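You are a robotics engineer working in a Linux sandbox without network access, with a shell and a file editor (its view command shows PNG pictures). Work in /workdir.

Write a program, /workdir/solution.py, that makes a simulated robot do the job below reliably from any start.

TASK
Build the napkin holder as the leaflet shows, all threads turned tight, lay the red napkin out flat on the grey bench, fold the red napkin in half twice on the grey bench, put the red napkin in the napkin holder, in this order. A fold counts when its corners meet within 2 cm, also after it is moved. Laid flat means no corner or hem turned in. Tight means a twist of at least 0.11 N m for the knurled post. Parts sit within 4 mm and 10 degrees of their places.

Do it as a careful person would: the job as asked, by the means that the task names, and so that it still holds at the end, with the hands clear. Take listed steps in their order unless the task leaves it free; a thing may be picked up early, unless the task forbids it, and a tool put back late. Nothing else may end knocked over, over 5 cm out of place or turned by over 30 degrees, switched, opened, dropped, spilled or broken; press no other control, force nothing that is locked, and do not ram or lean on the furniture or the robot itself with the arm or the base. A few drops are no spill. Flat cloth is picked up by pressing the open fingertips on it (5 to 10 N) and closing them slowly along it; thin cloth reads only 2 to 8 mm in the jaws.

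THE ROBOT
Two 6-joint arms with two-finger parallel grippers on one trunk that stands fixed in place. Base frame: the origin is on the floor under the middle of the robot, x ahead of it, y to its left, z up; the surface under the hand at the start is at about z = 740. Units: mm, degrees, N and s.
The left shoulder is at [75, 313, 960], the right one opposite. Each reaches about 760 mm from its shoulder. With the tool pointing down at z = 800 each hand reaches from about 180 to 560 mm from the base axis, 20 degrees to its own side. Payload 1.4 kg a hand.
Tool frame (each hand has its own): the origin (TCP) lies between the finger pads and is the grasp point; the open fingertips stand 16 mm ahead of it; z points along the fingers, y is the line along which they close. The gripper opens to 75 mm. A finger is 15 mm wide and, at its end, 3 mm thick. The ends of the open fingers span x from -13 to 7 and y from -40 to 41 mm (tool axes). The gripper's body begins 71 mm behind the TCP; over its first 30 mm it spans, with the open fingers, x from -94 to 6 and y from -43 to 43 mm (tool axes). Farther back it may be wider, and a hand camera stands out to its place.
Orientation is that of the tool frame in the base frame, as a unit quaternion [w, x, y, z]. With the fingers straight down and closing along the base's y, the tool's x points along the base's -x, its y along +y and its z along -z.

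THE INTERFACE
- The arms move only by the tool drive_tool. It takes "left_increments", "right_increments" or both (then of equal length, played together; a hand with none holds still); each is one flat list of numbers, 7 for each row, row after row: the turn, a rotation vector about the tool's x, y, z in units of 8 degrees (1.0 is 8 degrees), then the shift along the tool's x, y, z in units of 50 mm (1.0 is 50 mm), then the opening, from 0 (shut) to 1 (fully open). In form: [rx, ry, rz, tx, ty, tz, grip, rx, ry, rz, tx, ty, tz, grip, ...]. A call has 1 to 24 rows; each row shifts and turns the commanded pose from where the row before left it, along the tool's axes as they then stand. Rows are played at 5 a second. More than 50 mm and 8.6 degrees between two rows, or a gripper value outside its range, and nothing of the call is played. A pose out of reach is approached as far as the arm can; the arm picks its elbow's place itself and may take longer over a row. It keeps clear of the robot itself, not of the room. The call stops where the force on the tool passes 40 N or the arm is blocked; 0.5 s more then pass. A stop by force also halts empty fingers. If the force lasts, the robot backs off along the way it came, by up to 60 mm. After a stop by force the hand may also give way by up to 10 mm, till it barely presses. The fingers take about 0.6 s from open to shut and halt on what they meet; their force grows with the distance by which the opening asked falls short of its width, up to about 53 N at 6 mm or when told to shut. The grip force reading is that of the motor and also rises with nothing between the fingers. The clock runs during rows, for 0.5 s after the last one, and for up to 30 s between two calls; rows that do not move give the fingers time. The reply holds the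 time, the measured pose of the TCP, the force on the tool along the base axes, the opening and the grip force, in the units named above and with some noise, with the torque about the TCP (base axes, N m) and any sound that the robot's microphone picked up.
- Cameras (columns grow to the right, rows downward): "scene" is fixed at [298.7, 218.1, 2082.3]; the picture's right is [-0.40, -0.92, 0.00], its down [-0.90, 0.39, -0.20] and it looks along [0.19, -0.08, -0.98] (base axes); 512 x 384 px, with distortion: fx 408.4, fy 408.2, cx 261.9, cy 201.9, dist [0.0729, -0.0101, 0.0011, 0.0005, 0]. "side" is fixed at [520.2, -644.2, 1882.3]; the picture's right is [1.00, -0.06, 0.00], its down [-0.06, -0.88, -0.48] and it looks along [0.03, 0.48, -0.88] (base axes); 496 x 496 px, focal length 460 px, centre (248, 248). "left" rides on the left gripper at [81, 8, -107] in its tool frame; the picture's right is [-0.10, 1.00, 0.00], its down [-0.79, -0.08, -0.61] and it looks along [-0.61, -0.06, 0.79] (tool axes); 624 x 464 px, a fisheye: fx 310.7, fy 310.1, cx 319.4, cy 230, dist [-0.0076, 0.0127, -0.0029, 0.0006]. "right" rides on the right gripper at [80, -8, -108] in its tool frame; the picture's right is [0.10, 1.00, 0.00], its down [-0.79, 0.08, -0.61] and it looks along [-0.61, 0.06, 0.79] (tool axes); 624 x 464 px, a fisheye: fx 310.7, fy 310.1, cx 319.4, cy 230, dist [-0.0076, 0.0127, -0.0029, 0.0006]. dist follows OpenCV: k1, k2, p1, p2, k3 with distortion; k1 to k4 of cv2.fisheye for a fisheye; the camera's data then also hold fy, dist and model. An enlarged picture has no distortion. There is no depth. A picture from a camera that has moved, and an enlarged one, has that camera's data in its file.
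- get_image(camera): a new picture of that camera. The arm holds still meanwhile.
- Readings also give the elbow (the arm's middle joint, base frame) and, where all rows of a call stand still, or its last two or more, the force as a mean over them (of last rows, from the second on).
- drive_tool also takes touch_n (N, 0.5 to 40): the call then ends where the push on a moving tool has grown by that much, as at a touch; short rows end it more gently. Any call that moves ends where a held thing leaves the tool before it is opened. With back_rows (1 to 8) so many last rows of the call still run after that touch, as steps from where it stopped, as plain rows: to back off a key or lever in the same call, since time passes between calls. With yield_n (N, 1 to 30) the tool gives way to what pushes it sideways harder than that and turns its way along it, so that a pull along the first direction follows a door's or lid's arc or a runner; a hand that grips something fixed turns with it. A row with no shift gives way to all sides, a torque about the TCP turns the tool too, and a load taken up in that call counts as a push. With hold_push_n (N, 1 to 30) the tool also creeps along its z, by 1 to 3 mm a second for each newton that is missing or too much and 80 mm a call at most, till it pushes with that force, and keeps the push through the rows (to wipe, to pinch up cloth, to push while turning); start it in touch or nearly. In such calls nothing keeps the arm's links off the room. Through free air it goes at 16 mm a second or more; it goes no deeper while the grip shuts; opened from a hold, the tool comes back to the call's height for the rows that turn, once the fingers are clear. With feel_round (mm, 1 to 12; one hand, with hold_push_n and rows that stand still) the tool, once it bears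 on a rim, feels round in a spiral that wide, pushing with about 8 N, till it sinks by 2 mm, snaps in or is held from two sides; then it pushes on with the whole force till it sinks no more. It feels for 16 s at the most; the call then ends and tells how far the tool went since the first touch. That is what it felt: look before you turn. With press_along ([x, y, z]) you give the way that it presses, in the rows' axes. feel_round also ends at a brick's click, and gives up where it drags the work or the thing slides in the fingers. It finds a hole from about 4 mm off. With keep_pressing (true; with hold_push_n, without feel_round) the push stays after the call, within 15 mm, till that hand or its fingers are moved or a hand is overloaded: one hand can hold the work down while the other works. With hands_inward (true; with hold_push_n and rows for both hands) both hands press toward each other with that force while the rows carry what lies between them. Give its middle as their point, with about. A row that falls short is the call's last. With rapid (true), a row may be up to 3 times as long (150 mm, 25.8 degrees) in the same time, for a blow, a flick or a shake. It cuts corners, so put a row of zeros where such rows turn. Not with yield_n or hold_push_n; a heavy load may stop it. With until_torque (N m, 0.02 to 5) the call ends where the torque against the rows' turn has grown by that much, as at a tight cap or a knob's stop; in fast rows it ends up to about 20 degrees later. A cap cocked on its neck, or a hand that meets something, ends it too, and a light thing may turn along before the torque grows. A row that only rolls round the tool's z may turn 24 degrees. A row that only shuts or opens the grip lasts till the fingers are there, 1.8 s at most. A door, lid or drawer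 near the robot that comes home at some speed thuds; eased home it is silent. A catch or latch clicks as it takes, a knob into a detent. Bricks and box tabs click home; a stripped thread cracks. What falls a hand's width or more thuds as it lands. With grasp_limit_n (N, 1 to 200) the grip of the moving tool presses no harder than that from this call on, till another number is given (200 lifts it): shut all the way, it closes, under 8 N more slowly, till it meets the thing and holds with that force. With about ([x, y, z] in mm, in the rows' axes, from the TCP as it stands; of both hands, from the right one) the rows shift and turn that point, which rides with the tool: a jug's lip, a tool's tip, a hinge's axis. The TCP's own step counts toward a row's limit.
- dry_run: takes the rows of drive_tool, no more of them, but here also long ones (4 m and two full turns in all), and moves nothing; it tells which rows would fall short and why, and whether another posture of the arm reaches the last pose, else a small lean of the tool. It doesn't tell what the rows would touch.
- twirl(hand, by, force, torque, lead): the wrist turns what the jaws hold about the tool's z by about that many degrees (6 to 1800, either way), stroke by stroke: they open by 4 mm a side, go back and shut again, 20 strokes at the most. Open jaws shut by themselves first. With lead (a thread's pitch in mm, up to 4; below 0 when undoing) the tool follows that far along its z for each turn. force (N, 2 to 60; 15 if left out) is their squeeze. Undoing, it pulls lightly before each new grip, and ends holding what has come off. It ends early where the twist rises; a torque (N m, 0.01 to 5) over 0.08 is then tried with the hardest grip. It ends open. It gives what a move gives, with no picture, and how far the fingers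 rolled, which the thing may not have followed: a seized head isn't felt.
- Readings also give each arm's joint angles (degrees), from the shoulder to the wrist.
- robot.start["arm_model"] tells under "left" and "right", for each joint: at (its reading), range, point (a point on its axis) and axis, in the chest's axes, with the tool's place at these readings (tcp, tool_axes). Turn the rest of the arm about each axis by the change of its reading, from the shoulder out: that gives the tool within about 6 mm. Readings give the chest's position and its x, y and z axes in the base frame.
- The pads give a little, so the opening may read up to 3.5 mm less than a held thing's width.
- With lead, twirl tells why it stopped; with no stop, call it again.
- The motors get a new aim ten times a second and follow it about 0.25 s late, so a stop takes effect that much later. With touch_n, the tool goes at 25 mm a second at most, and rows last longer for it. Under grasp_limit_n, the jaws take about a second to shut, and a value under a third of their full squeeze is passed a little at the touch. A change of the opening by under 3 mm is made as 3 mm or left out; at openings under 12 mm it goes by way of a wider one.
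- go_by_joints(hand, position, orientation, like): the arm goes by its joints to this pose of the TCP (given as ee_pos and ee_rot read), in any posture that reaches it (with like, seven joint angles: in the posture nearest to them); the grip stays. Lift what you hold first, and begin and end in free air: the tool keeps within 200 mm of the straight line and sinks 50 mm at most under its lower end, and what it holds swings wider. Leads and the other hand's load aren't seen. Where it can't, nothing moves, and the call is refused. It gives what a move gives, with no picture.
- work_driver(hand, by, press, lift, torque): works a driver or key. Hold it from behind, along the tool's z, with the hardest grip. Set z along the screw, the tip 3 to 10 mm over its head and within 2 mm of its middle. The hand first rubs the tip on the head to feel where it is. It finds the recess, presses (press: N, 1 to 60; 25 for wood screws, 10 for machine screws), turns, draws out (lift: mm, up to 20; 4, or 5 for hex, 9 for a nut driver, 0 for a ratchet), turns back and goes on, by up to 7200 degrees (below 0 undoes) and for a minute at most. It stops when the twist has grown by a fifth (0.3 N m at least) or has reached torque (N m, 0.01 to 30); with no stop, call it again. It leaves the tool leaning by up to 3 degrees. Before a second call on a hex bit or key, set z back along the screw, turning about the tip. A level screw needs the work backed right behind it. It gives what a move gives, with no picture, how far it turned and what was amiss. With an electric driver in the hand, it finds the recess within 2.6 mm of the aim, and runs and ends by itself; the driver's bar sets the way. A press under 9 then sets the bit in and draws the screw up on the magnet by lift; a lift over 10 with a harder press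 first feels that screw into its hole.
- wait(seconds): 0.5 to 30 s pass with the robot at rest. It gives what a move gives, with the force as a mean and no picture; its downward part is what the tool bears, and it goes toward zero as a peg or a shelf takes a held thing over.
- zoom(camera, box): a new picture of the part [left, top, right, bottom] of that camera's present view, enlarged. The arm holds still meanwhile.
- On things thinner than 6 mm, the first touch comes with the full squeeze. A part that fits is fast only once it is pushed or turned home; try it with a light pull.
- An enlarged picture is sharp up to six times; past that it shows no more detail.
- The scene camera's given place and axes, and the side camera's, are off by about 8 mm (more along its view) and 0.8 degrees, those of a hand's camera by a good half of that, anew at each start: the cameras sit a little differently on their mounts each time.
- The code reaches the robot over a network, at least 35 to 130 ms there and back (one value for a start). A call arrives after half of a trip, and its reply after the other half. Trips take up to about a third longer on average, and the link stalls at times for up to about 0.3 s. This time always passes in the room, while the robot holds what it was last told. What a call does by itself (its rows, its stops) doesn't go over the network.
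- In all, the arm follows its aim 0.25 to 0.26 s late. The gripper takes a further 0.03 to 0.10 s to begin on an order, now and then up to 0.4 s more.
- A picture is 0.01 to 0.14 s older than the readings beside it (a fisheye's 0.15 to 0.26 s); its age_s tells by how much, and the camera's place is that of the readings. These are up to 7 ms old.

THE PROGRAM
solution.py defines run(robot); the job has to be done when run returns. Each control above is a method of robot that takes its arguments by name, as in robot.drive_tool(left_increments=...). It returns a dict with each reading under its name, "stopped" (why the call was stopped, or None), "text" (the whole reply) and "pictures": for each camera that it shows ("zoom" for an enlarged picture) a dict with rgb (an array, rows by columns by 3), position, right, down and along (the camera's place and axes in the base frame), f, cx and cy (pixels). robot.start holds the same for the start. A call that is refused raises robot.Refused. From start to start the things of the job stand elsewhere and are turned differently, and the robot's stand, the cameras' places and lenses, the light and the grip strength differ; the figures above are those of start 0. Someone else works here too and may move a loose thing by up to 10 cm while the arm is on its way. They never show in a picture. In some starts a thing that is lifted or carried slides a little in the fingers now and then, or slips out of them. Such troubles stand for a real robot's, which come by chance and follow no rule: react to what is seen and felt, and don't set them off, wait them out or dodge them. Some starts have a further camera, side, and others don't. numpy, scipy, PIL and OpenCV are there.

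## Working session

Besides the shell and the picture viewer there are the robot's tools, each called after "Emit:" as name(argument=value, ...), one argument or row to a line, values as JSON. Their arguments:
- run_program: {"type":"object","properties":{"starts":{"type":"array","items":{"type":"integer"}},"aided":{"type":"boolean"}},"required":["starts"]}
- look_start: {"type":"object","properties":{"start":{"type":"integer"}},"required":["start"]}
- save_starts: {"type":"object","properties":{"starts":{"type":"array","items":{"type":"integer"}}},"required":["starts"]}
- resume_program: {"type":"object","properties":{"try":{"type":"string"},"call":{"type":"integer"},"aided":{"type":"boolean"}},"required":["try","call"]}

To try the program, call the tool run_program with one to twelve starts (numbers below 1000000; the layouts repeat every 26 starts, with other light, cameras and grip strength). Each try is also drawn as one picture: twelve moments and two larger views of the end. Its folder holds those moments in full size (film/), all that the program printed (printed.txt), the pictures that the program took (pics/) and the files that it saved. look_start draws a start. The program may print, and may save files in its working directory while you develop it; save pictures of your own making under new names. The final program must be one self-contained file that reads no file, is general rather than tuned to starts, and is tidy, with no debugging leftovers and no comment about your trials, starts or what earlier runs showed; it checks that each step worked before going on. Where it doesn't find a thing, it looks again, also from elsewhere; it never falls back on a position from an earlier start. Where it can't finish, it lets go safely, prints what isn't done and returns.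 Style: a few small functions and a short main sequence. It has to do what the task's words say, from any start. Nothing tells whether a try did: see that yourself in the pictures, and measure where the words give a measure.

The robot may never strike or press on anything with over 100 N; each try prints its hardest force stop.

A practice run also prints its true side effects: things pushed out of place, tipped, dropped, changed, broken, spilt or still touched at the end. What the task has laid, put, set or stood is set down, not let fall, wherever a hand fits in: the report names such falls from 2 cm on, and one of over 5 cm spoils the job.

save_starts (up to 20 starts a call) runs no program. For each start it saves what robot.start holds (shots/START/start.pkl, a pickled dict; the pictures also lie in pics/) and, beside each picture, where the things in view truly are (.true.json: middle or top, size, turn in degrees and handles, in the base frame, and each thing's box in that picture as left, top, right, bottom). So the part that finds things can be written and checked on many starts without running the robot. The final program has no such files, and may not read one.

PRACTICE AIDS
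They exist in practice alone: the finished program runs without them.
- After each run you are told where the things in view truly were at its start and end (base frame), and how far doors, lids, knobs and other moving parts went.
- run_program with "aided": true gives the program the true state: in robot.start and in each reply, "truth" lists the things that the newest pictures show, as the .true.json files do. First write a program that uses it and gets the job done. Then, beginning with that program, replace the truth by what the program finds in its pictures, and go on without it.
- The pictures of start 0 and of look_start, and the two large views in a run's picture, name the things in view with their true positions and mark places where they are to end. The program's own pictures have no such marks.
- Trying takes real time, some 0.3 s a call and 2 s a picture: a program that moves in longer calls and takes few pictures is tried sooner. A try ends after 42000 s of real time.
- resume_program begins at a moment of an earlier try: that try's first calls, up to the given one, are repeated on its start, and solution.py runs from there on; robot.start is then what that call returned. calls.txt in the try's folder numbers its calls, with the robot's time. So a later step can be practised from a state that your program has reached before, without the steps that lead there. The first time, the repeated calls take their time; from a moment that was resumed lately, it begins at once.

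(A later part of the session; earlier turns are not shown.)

View /workdir/a.png

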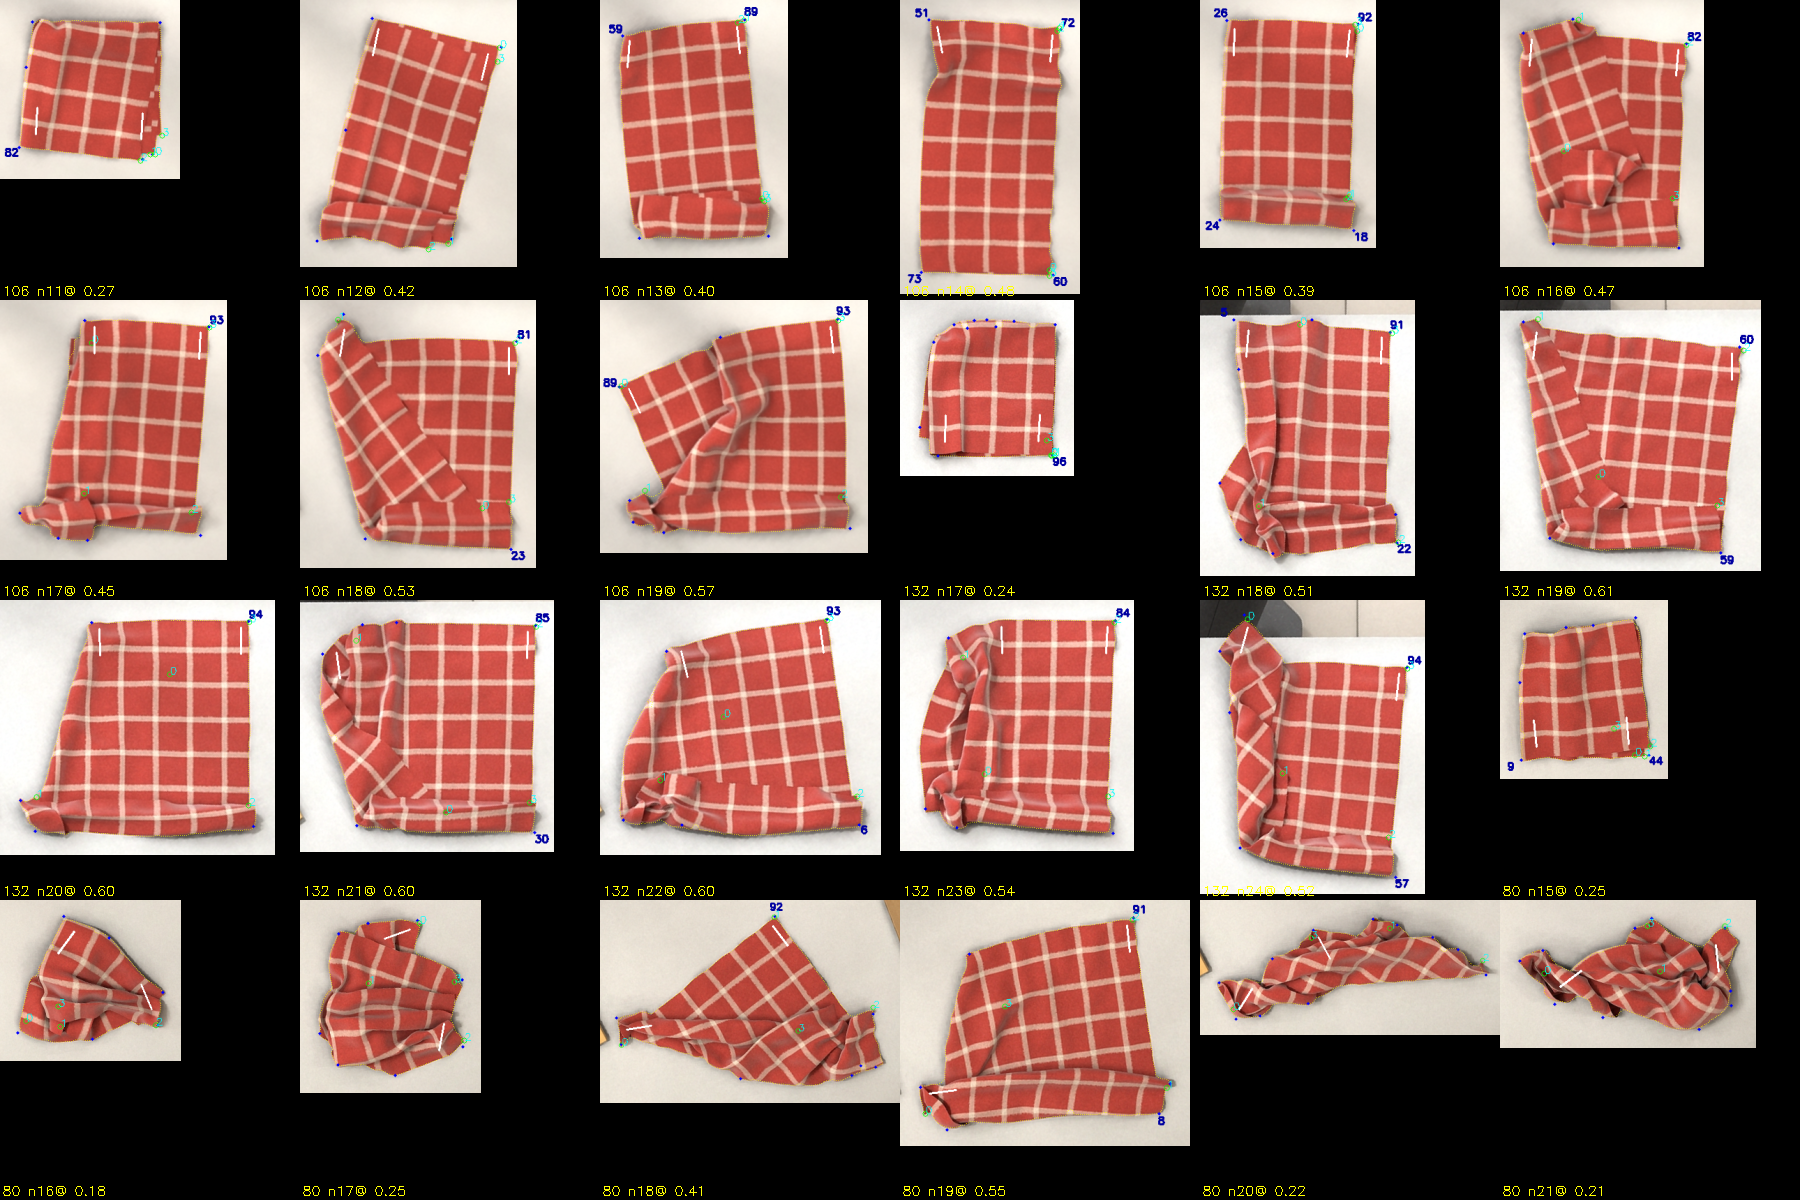

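```bash
cd /workdir && awk '/n18 open/,/n22 open/' runs/159_start132/log.txt | grep -E "hold|open|pinched|down" | cut -c1-150 | head -50; echo; awk '/n11 open/,/n16 open/' runs/159_start106/log.txt | grep -E "open|pinched|down" | cut -c1-150 | head -30; ./st.sh 154 | cut -c1-420
```

```text
n18 open 0.51 share 0.50 size [251. 340.]: sim 534 real 2360 call 343
   hold [570. 217.] [267. 207.] 0.21 0.91 413 -88 False inf
   hold [250. -16.] [267. 207.] 0.07 0.91 378 -5 False 26.69427850825722
   pinched left tilt 1.5 width 1.9
   pinched right tilt 1.5 width 3.0
   down [1.9, 1.5]
n19 open 0.61 share 0.61 size [318. 321.]: sim 600 real 2613 call 379
   hold [260. -60.] [296. 250.] 0.0 0.62 405 -7 False 19.98586309035933
   pinched left tilt 1.5 width 1.5
   pinched right tilt 1.5 width 3.0
   down [1.5, 3.0]
n20 open 0.6 share 0.59 size [310. 337.]: sim 658 real 2938 call 413
   hold [279. 266.] [282.  41.] 0.94 0.41 389 1 False 16.680328509879445
   pinched left tilt 1.5 width 2.3
   pinched right tilt 1.5 width 2.7
   down [2.3, 2.7]
n21 open 0.6 share 0.60 size [305. 309.]: sim 722 real 3238 call 449
   hold [574. 233.] [277. 234.] 0.26 0.84 402 -90 False inf
   hold [319. -71.] [277. 234.] 0.0 0.84 388 8 False 18.584204532832718
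   pinched left tilt 1.5 width 1.5
   pinched right tilt 1.5 width 1.9
   down [1.5, 1.9]
n22 open 0.6 share 0.59 size [301. 345.]: sim 773 real 3434 call 476

n11 open 0.27 share 0.26 size [199. 201.]: sim 342 real 1604 call 217
   pinched left tilt 1.5 width 0.0
   pinched right tilt 1.5 width 1.6
   pinched left tilt 3.0 width 0.0
   pinched left tilt 0.0 width 1.9
   down [1.9, 1.6]
n12 open 0.42 share 0.41 size [190. 330.]: sim 422 real 2163 call 266
   pinched left tilt 1.5 width 2.2
   pinched right tilt 1.5 width 1.9
   down [2.2, 1.9]
n13 open 0.4 share 0.41 size [195. 314.]: sim 484 real 2474 call 298
   pinched left tilt 1.5 width 3.2
   pinched right tilt 1.5 width 1.6
   down [3.2, 1.6]
n14 open 0.48 share 0.48 size [195. 364.]: sim 547 real 2792 call 334
   pinched left tilt 1.5 width 2.6
   pinched right tilt 1.5 width 1.9
   down [2.6, 1.9]
n15 open 0.39 share 0.39 size [194. 297.]: sim 596 real 3019 call 360
   pinched left tilt 1.5 width 2.6
   pinched right tilt 1.5 width 3.2
   down [2.2, 3.2]
n16 open 0.47 share 0.47 size [240. 323.]: sim 658 real 3297 call 395
21:43
34: drag [no free way for the left han] [no free way for the left han] BUILT23 1:23 r 2:40 r 3:74 H 4:97 s 5:99 FLAT34 6:99 F 7:(1,8)b3 w* 9:(2,8)b5 w* 11:(3,8)b7 T 13:(2,8) no F [a pinch did not take] 14:(7,11) no F [a pinch did not take] STOPPED END | 85min
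36: [a rail does not snap in] [a rail has shifted in the ri] [a rail does not come up as i] [a rail does not snap in] [a rail has shifted in the ri] BUILT32 1:29 r 2:59 r 3:61 r 4:61 r 5:67 r 6:74 H 7:95 s 8:97 FLAT61 9:97 F 10:42b-19 no [check_first_fold] 12:42 r 13:44 H 14:80 s 15:93 s 16:95 FLAT81 17:95 F 18:(5,7)b0 w* STOPPED END | 85min
38: drag BUILT19 1:34 r 2:54 H 3:90 s 4:90 s 5:91 s 6:97 FLAT30 7:97 F 8:(3,5)b1 w* 10:(3,6)b5 w* 12:(4,9)b12 T [the left hand is blocked] 14:(5,10) F 15:<22> no STOW 16:<16> no DONE END | 46min
40: drag [a rail is not where it was] [no hand can get at a rail] [a rail is not where it was] [a rail is not where it was] [a rail is not where it was] [a rail is not where it was] [a rail is not where it was] [a rail is not where it was] [a rail is not where it was] [a rail is not where it was] [a rail is not where it was] END | 25min
41: drag [a rail has shifted in the ri] BUILT26 1:27 r 2:33 r 3:36 r 4:65 r 5:67 H 6:90 s 7:94 s 8:97 s 9:97 s 10:97 H 11:87 s 12:92 s 13:91 s 14:95 s 15:95 H 16:93 s 17:97 s 18:95 s 19:95 s 20:97 r 21:74 r 22:81 H 23:95 s 24:96 s 25:89 s 26:94 s 27:95 H 28:91 s 29:90 s 30:94 s 31:92 H STOPPED END | 88min
43: drag [a rail does not come up as i] BUILT21 1:29 r 2:40 r 3:39 r 4:76 H 5:89 s 6:96 FLAT37 7:96 F 8:(5,10)b-1 w* 10:(6,9)b6 w* 12:(3,21)b21 T 14:(3,17) F 15:<28> STOW 16:26 no 17:26 r 18:44 r 19:40 r 20:37 r 21:37 r STOPPED END | 88min
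45: [a post is nowhere to be seen] [a post is nowhere to be seen] [a post is nowhere to be seen] [a post is nowhere to be seen] END | 10min
46: drag [a rail does not come up as i] [a rail does not come up as i] BUILT22 1:29 r 2:40 r 3:48 r 4:74 r 5:73 H 6:95 s 7:98 FLAT50 8:98 F 9:(5,14)b1 w* 11:(5,14)b1 w* 13:(5,13)b0 w* 15:(5,18)b11 T 17:(4,18) F 18:(7,38) no [check_second_fold] 19:(7,38) r 20:(12,30) r 21:15 r STOPPED END | 88min
47: drag BUILT17 1:30 r 2:36 r 3:59 r 4:67 r 5:74 H 6:39 r 7:67 H 8:92 s 9:90 s 10:93 s 11:97 FLAT54 12:97 F 13:(2,4)b1 w* 15:(4,8)b15 T 17:(4,8) F 18:<17> drag [the hands cannot bring the n] 19:<17> drag STOW 20:<35> DONE END | 73min
48: drag BUILT19 1:30 H 2:93 s 3:94 s 4:89 s 5:96 s 6:96 r 7:78 H 8:98 FLAT37 9:98 F 10:(6,8)b0 w* 12:(8,8)b4 w* 14:(8,17)b11 T 16:(9,17) F 17:<30> drag STOW 18:<37> DONE END | 77min
49: drag BUILT19 1:26 r 2:42 r 3:27 r 4:23 r 5:22 r 6:20 r 7:26 r 8:47 r 9:61 r 10:65 H 11:95 s 12:93 s 13:96 FLAT78 14:96 F 15:(13,17)b0 w* 17:(13,17)b3 w* 19:(13,17)b4 w* 21:(13,17)b4 w* 23:(13,17)b3 H STOPPED END | 90min
50: drag [a rail does not snap in] [a rail has shifted in the ri] BUILT27 1:31 r 2:49 H 3:87 s 4:84 s 5:95 s 6:99 FLAT36 7:99 F 8:(1,8)b2 w* 10:(1,7)b4 w* 12:(1,7)b7 T 14:(2,8) F [a pinch did not take] 15:(4,22) no F 16:28 no [check_second_fold] 17:28 r [a pinch did not take] 18:27 r 19:23 r 20:19 r STOPPED END | 88min
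```

```bash
cd /workdir/dev && ../py pick.py 154 7 260 36/n01@ 36/n02@ 36/n03@ 36/n04@ 36/n05@ 36/n06@ 36/n07@ 41/n01@ 41/n02@ 41/n03@ 41/n04@ 41/n05@ 41/n06@ 41/n07@ 46/n01@ 46/n02@ 46/n03@ 46/n04@ 46/n05@ 43/n02@ 43/n03@ 47/n01@ 47/n02@ 47/n03@ 47/n04@ 47/n05@ 47/n06@ 47/n07@ 49/n02@ 49/n03@ 49/n04@ 49/n05@ 49/n07@ 49/n08@ 49/n09@
```

```text
(no output)
```

View /workdir/a.png

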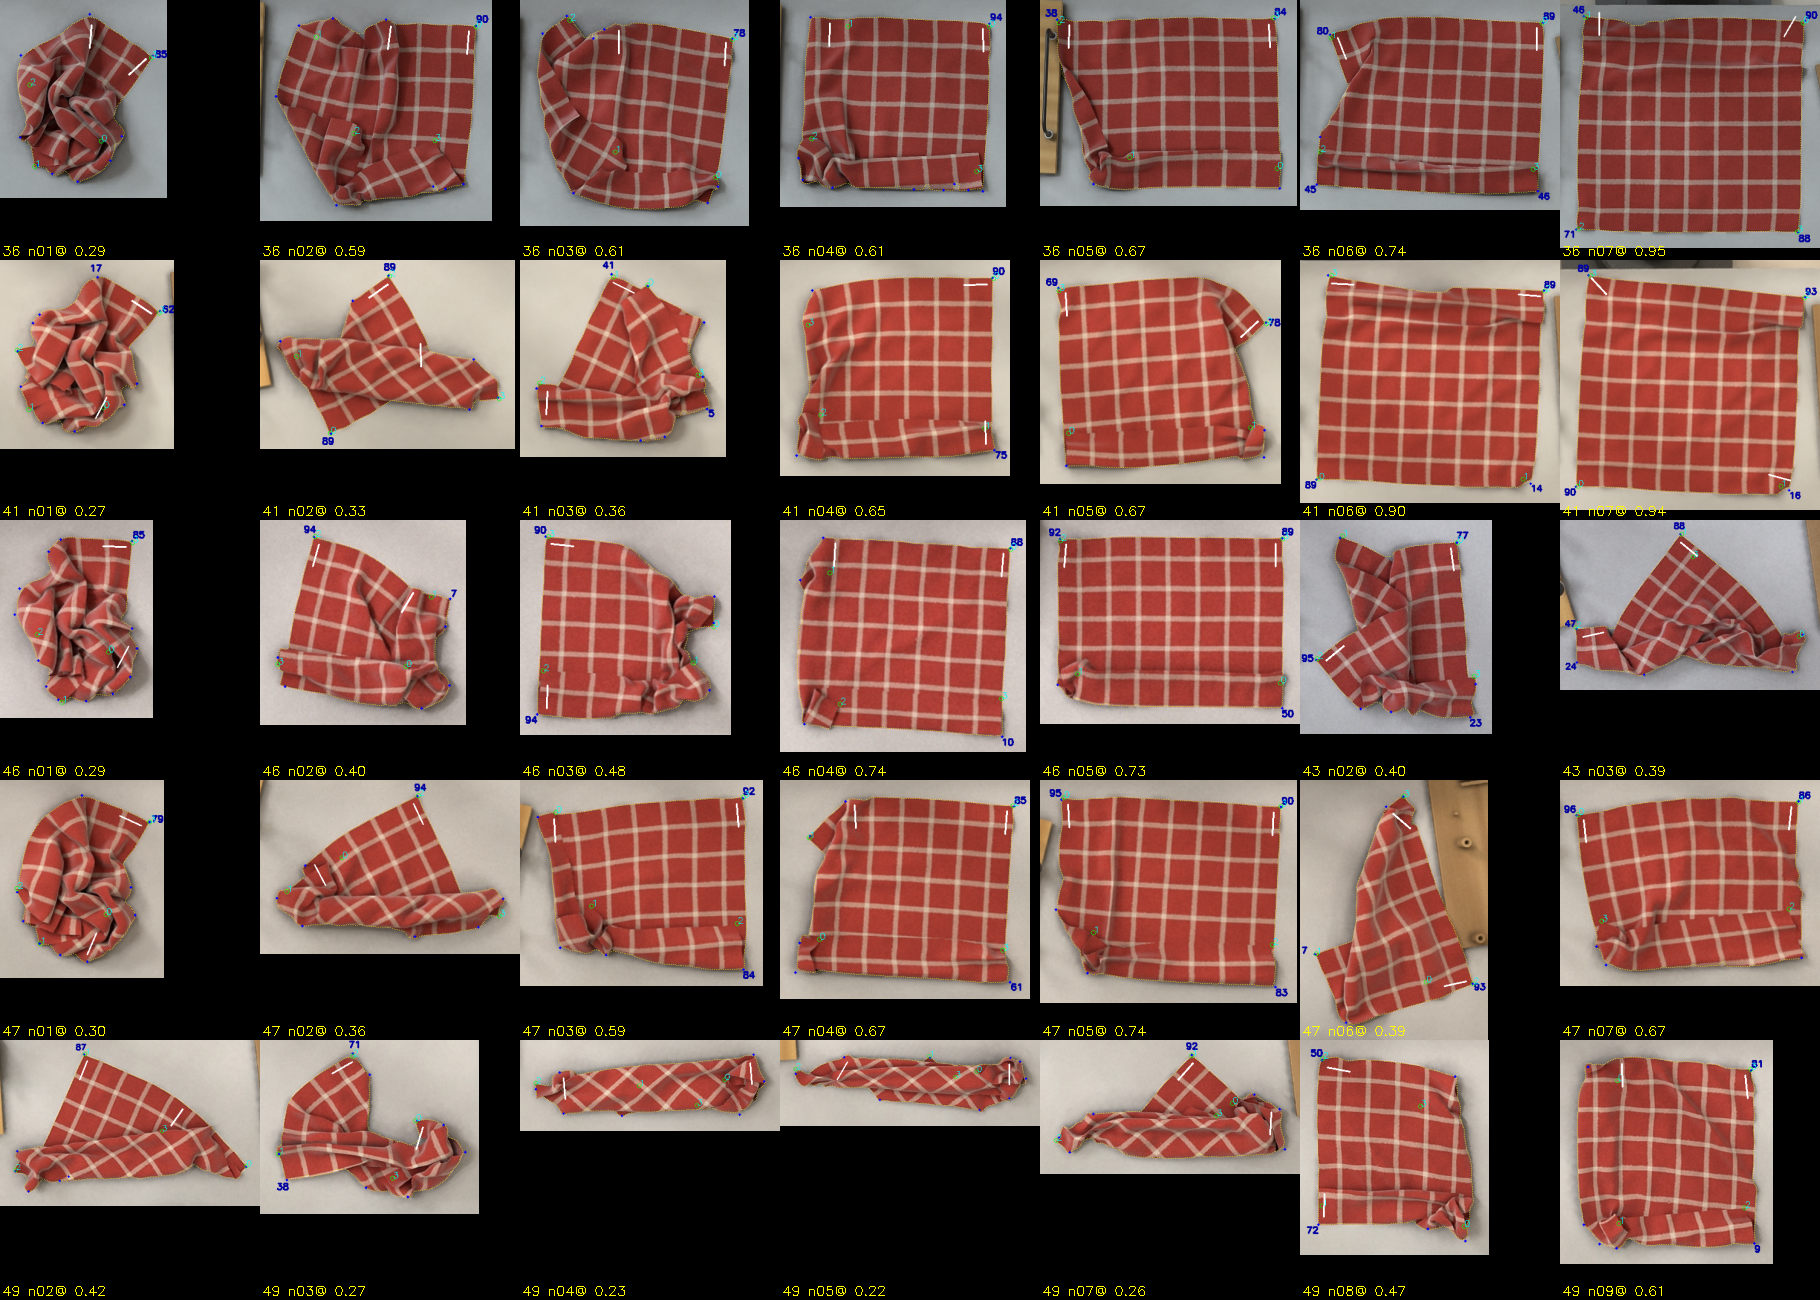

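```bash
cd /workdir/dev && cat fake.py | head -70; cat vc.py | head -30; sed -n 1,40p stowmap.py; grep -n "def lane" -A22 ../src/f_assemble.py; grep -n "def roomy" -A8 ../src/f_assemble.py; grep -n "^LANE" ../src/*.py
```

```text
# a robot that goes where it is told: smoke tests of the handling code on kept pictures
import lib, time, sys, re
from vc import *
from sync import step
class Fake:
    Refused=KeyError
    def __init__(s,room,widths=(2.5,)):
        s.room=room; s.cmd={h.name:h.command.copy() for h in room.rig.hands}; s.w={h.name:h.width for h in room.rig.hands}; s.start=shot(3); s.widths=itertools.cycle(widths); s.n=0
        for h in room.rig.hands: h.squeeze=0
    def reply(s):
        r={'stopped':None,'text':'','time':0}
        for h,T in s.cmd.items():
            x,y,z,w=Rotation.from_matrix(T[:3,:3]).as_quat(); r.update({h+'_ee_pos':at(T),h+'_ee_rot':[w,x,y,z],h+'_grip_width':s.w[h],h+'_grasp_force':50,h+'_wrist_force':[0,0,0]})
        return r
    def drive_tool(s,**k):
        s.n+=1
        for h in s.cmd:
            rows=np.reshape(k.get(h+'_increments',[]),(-1,7)); m=3 if k.get('rapid') else 1
            assert len(rows)<=24 and all(norm(r[:3])*8<8.6*m and norm(r[3:6])<m for r in rows)
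            for row in rows: s.cmd[h]=step(s.cmd[h],row); s.w[h]=row[6]*75 or (s.w[h] if s.w[h]<9 else next(s.widths))
        return s.reply()
    def wait(s,**k): return s.reply()
    def get_image(s,camera): return s.start
def setup(run,n,widths=(2.5,)):
    room=ck(run,n); room.rig.robot=Fake(room,widths)
    for p in room.parts: p.kind={'post':POST,'rail':RAIL}.get(p.kind.name,PLATE); p.balls=p.kind.balls
    lib.lies_still=lambda *a: True; lib.checkpoint=lambda *a: None; lib.relocate_boards=lambda *a: None
    return room
def feed(pics):
    it=iter(pics)
    def find(room):
        park(room,*room.rig.hands); run,name=next(it); c=cl(run,name); print('LOOK',name,c.open,round(c.share,2),round(time.process_time())); return c
    lib.find_napkin=find
def built(run): return int(re.search(r'checkpoint built: call (\d+)',open(f'/workdir/runs/{run}/log.txt').read())[1])
import os
from util import *
def cl(run,name):
    v=kept(run,name); low,high=v.on_level(box((0,v.size[0]-1),(0,v.size[1]-1),(0,))[:,:2],742).min(0)[:2],v.on_level(box((0,v.size[0]-1),(0,v.size[1]-1),(0,))[:,:2],742).max(0)[:2]
    c=Cloth(Plan(v,getattr(v,"level",742),np.maximum(low,(120,-800)),np.minimum(high,(900,600)),1.0),v.grey); c.tc=(np.array(v.truth[0]['own_corners'])+v.off)[:,:2] if v.truth else []; c.open=v.truth[0]['lies_open'] if v.truth else 0
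    c.marks=getattr(v,'marks',[])
    return c
def drawcloth(c,extra=(),scale=1.0,pad=40):
    im=c.plan.rgb.copy(); P=lambda p: tuple(int(round(v)) for v in c.plan.cells(p)[::-1])
    for p in c.outline[::3]: im[P(p)[::-1]]=(255,255,0)
    for t in c.tips:
        cv2.circle(im,P(t.place),2,(0,0,255),-1)
        if t.true>0.05: cv2.putText(im,'%d'%(t.true*100),P(t.place-14*unit(t.ways.sum(0))+[4,-10]),0,.5,(0,0,160),2)
    for i,p in enumerate(extra): cv2.circle(im,P(p),4,(0,255,0),1); cv2.putText(im,str(i),P(p),0,.5,(0,255,255),1)
    for a,b in getattr(c,'marks',[]): cv2.line(im,P(a),P(b),(255,255,255),2)
    u=c.plan.cells(c.outline); a=np.maximum(u.min(0)-pad,0).astype(int); b=(u.max(0)+pad).astype(int)
    return cv2.resize(im[a[0]:b[0],a[1]:b[1]],None,fx=scale,fy=scale,interpolation=cv2.INTER_CUBIC)
from fake import *
def ckn(run,name): return int(re.search(rf'checkpoint {name}: call (\d+)',open(f'/workdir/runs/{run}/log.txt').read())[1])
run,name='154_start47','n18'
room=setup(run,ckn(run,name)); c=cl(run,name); f=object.__new__(Folds); f.inward,f.opened=X[:2],Y[:2]; P=crease_pinches(c,f); print([p.place for p in P], [(b.centre.round(),round(b.reach)) for b in room.clutter]); room.clutter=[]
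base=int(sys.argv[1])
for yaw in (-15,0,15,30):
  for y in (-300,-260,-220):
    out=[]
    for x in (410,450,490,530):
        place_holder(room,flat_pose(x,y,base+yaw)); s=stow_scoop(room,P)
        out.append('   -   ' if not s else '%3.0f/%2.0f '%(s.cost,min(part_gap(room,p,(0,18)) for p in s.paths(0).values())))
    print(base+yaw,y,*out)
532:def lane(room, holder):
533-    """The width of bench that is left for the napkin between the holder and the board."""
534-    return carry(inv(room.bench) @ room.board, BOARD[0].points)[:, 1].min() - carry(inv(room.bench) @ holder, HOLDER[0].points)[:, 1].max()
535-
536-
537-def roomy(room, holder):
538-    """From 0 to 3, how well a pose of the holder suits the building, and leaves room for the napkin."""
539-    return workable(room, holder, 22) * (1 + np.digitize(lane(room, holder), (LANE - 20, LANE + 20)))
540-
541-
542-def dragged(holder, socket, by):
543-    """Where the holder ends when one of its sockets is dragged a little way."""
544-    point, lever = carry(holder, socket), holder[:3, :3] @ socket
545-    swing = np.degrees(np.cross(lever, by)[2] / (lever[:2] @ lever[:2] + 170 ** 2))
546-    return pose(point + by) @ turn(Z, swing) @ pose(-point) @ holder
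547-
548-
549-def stands_free(room, holder):
550-    """Whether the holder at this pose is on the bench, and has come too near to nothing."""
551-    rims = [carry(place, box(*[np.linspace(-HOLDER_HALF, HOLDER_HALF, 7)] * 2, (8,))) for place in (holder, room.holder)]
552-    things = [(block, -10) for block in room.heap] + [(block, 5) for block in [*room.clutter, Block(room.board, (*BOARD_HALF, 99))]]
553-    return within(rims[0], room.bench, BENCH_SIZE / 2 + 25).all() and all(
554-        block.distance(rims[0]).min() > min(least, block.distance(rims[1]).min()) for block, least in things)
537:def roomy(room, holder):
538-    """From 0 to 3, how well a pose of the holder suits the building, and leaves room for the napkin."""
539-    return workable(room, holder, 22) * (1 + np.digitize(lane(room, holder), (LANE - 20, LANE + 20)))
540-
541-
542-def dragged(holder, socket, by):
543-    """Where the holder ends when one of its sockets is dragged a little way."""
544-    point, lever = carry(holder, socket), holder[:3, :3] @ socket
545-    swing = np.degrees(np.cross(lever, by)[2] / (lever[:2] @ lever[:2] + 170 ** 2))
../src/f_assemble.py:513:LANE = 435.0
```

```bash
cd /workdir/dev && cat > sidemap.py <<'E'
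from fake import *
def ckn(run,name): return int(re.search(rf'checkpoint {name}: call (\d+)',open(f'/workdir/runs/{run}/log.txt').read())[1])
for s in (34,36,38,41,43,46,47,48,49,50):
    run=f'154_start{s}'; room=setup(run,ckn(run,'n02')); a=away(room)
    print(s,'holder',at(room.holder)[:2].round(),'board',at(room.board)[:2].round(),'lane',round(lane(room,room.holder)),'away',at(a)[:2].round(),round(heading(a[:,0])),'front',round(min(carry(room.bench,box((-BENCH_SIZE[0]/2,BENCH_SIZE[0]/2),(0,),(0,)))[:,0])))
room.clutter=[]; place_holder(room,flat_pose(500,-600,0)); room.board=flat_pose(500,700,0)
def P(p,w): return [Pinch(np.array(p,float),turn(Z,by)[:2,:2]@w,abs(by)/8) for by in (0,30,-30,60,-60,90)]
t=time.time()
for rot in (0,15,30):
  out=[]
  for y in (0,50,100,150,200,250):
    far=np.array([540.,y]); d=turn(Z,rot)[:2,:2]@[-1,0]; near=far+250*d; inw=square_to(d)
    dr=Drape(room,[P(near,inw),P(far,inw)],-inw*np.sign(inw[0] or 1),flat_pose(560,50,180,CLOTH_Z),ROUGH_PULL,380).plan(); out.append('%4.0f'%dr.cost)
  print(rot,*out,time.time()-t)
for span in (200,330):
 for rot in (0,15,30):
  out=[]
  for y in (-50,0,50,100,150):
    dr=Drape(room,[P((300,50-span/2),X[:2]),P((300,50+span/2),X[:2])],-X[:2],flat_pose(420,y,180+rot,CLOTH_Z)@shift(-140),ROUGH_PULL,380).plan(); out.append('%4.0f'%dr.cost)
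  print('lay',span,rot,*out,time.time()-t)
E
../py sidemap.py
```

```text
34 holder [ 478. -314.] board [408. 430.] lane 461 away [520. 110.] 180 front 195
36 holder [ 391. -362.] board [446. 334.] lane 446 away [530.  10.] 180 front 215
38 holder [ 436. -290.] board [441. 412.] lane 452 away [550.  90.] 180 front 215
41 holder [ 483. -393.] board [481. 314.] lane 458 away [580.  -0.] 180 front 285
43 holder [ 435. -206.] board [388. 482.] lane 424 away [560. 180.] 180 front 255
46 holder [ 326. -451.] board [386. 314.] lane 500 away [540. -40.] 180 front 175
47 holder [ 432. -404.] board [345. 320.] lane 459 away [540.  -0.] 180 front 165
48 holder [ 404. -271.] board [497. 391.] lane 399 away [530. 100.] 180 front 255
49 holder [ 378. -308.] board [372. 399.] lane 468 away [540.  80.] 180 front 175
50 holder [ 373. -355.] board [477. 497.] lane 605 away [560.  30.] 180 front 255
0   35   38   52  inf  inf  inf 9.930405855178833
15   31   30   26   29   33   37 16.867398262023926
30   26   24   23   19   19   19 19.357972860336304
lay 200 0   18   17   17   18   18 21.08731460571289
lay 200 15   18   19   19   20   21 22.85019612312317
lay 200 30   23   22   22   24   26 24.797701120376587
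lay 330 0   11   11   11   11   11 26.68305492401123
lay 330 15   10   11   12   14   15 28.53169894218445
lay 330 30   12   13   14   16   19 30.20117712020874
```

```bash
cd /workdir/dev && ../py pick.py 159 5 370 81/n18@ 81/n19@ 81/n20@ 81/n21@ 81/n22@ 81/n23@ 81/n24@ 81/n25@ 81/n26@ 133/n05@ 133/n20@ 133/n21@ 133/n22@ 185/n19@ 185/n21@
```

```text
(no output)
```

View /workdir/a.png

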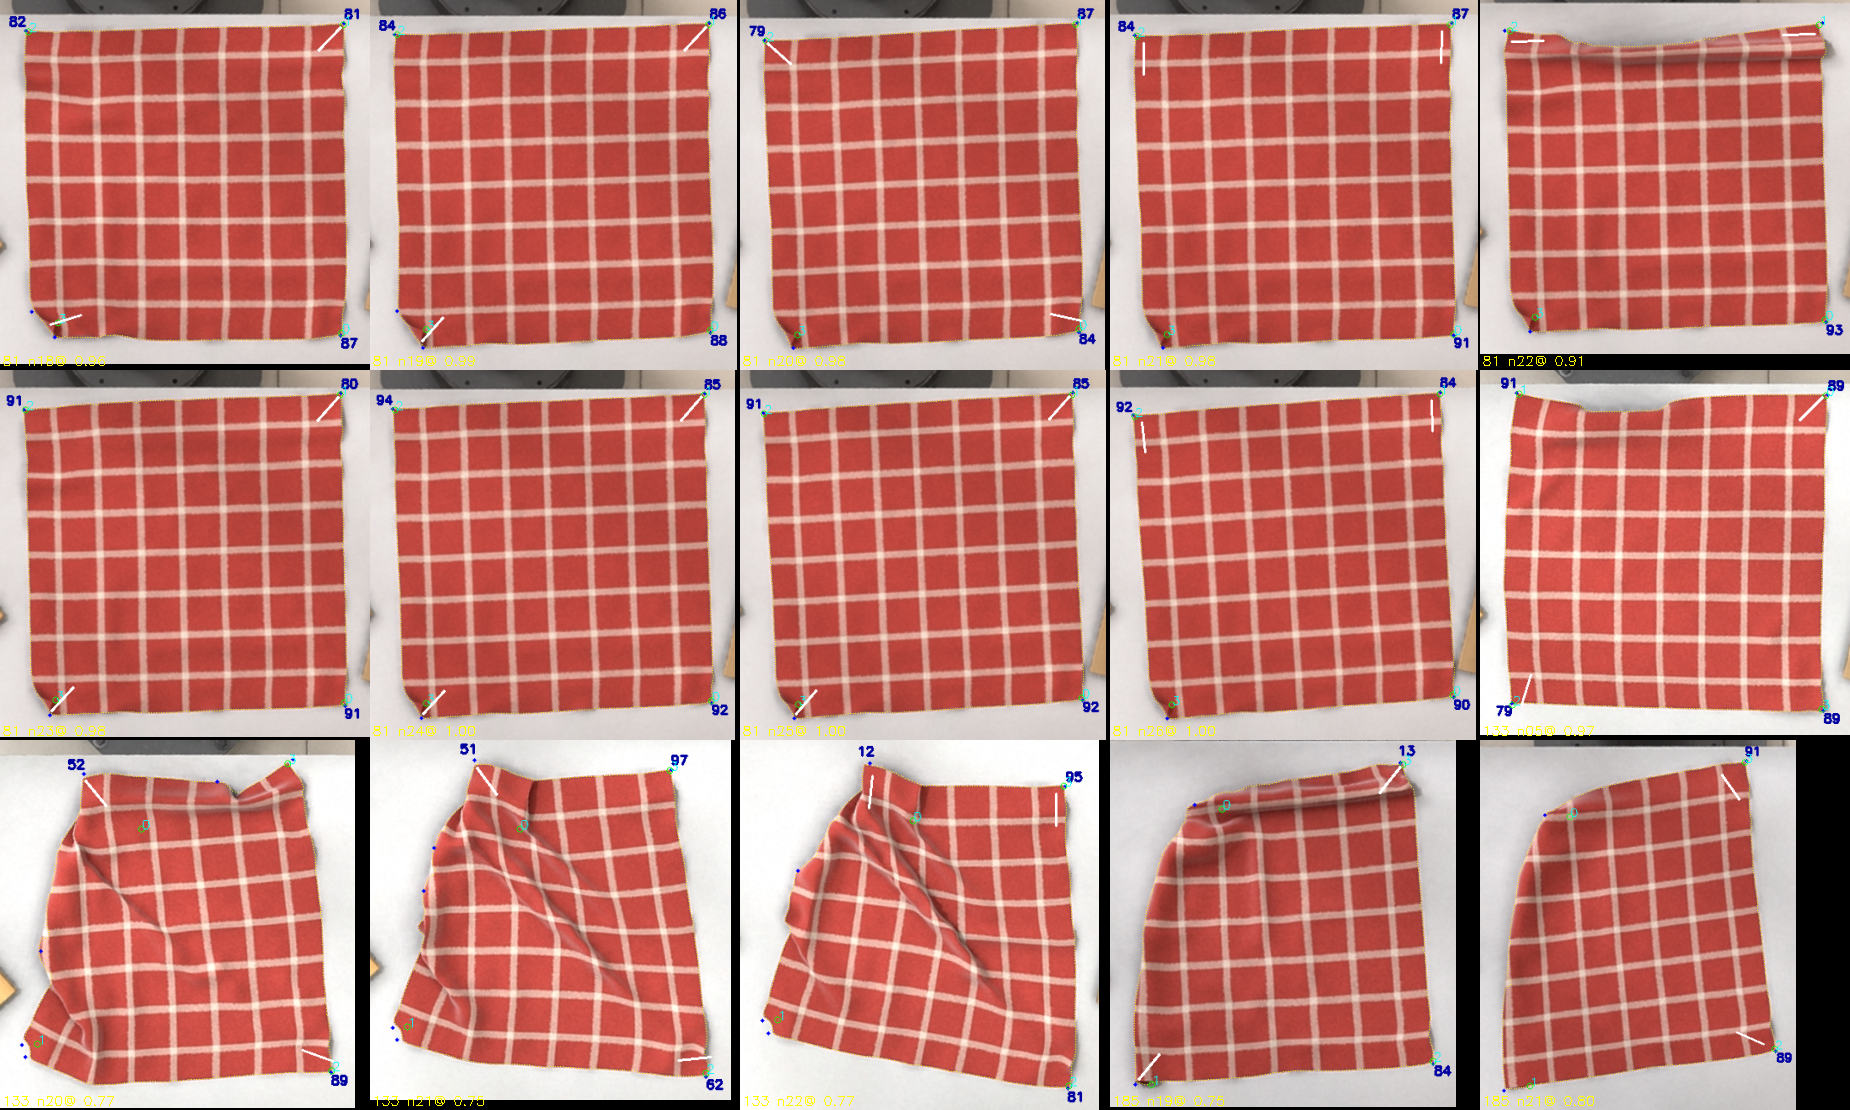

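```bash
cd /workdir/dev && cat > ear.py <<'E'
# ear.py run/start/corner/n1,n2,.. ... close-ups of one true corner
from vc import *
rows=[]
for it in sys.argv[1:]:
    run,s,k,ns=it.split('/'); r=f'{run}_start{s}'; tiles=[]
    for n in ns.split(','):
        name=f'n{int(n):02d}'; v=kept(r,name)
        if not v.truth: continue
        tc=np.array(v.truth[0]['own_corners'])+v.off; p=tc[int(k)]
        pl=Plan(v,742,p[:2]-55,p[:2]+55,0.75); im=pl.rgb.copy()[:146,:146]
        P=lambda q: tuple(int(round(x)) for x in pl.cells(q)[::-1])
        cv2.circle(im,P(p[:2]),2,(0,255,0),-1)
        for a,b in getattr(v,'marks',[]): cv2.line(im,P(a),P(b),(255,255,255),1)
        cv2.putText(im,f'{s} {n} z{p[2]-740:.0f}',(2,12),0,.4,(0,0,255),1); tiles.append(im)
    rows.append(np.hstack(tiles))
w=max(r.shape[1] for r in rows)
save('/workdir/a.png',np.vstack([np.pad(r,((0,0),(0,w-r.shape[1]),(0,0))) for r in rows]))
E
../py ear.py 159/81/3/11,12,14,15,16,17,18,21,22,26,27,28 154/41/1/1,2,3,4,5,6,7,10,11,15,16,20 154/41/1/21,22,23,24,25,26,27,28,29,30,31 159/133/1/13,14,16,17,19,20,21,22,23,24,25 159/185/1/14,16,18,19,20,21,22,23,24,25
```

```text
(no output)
```

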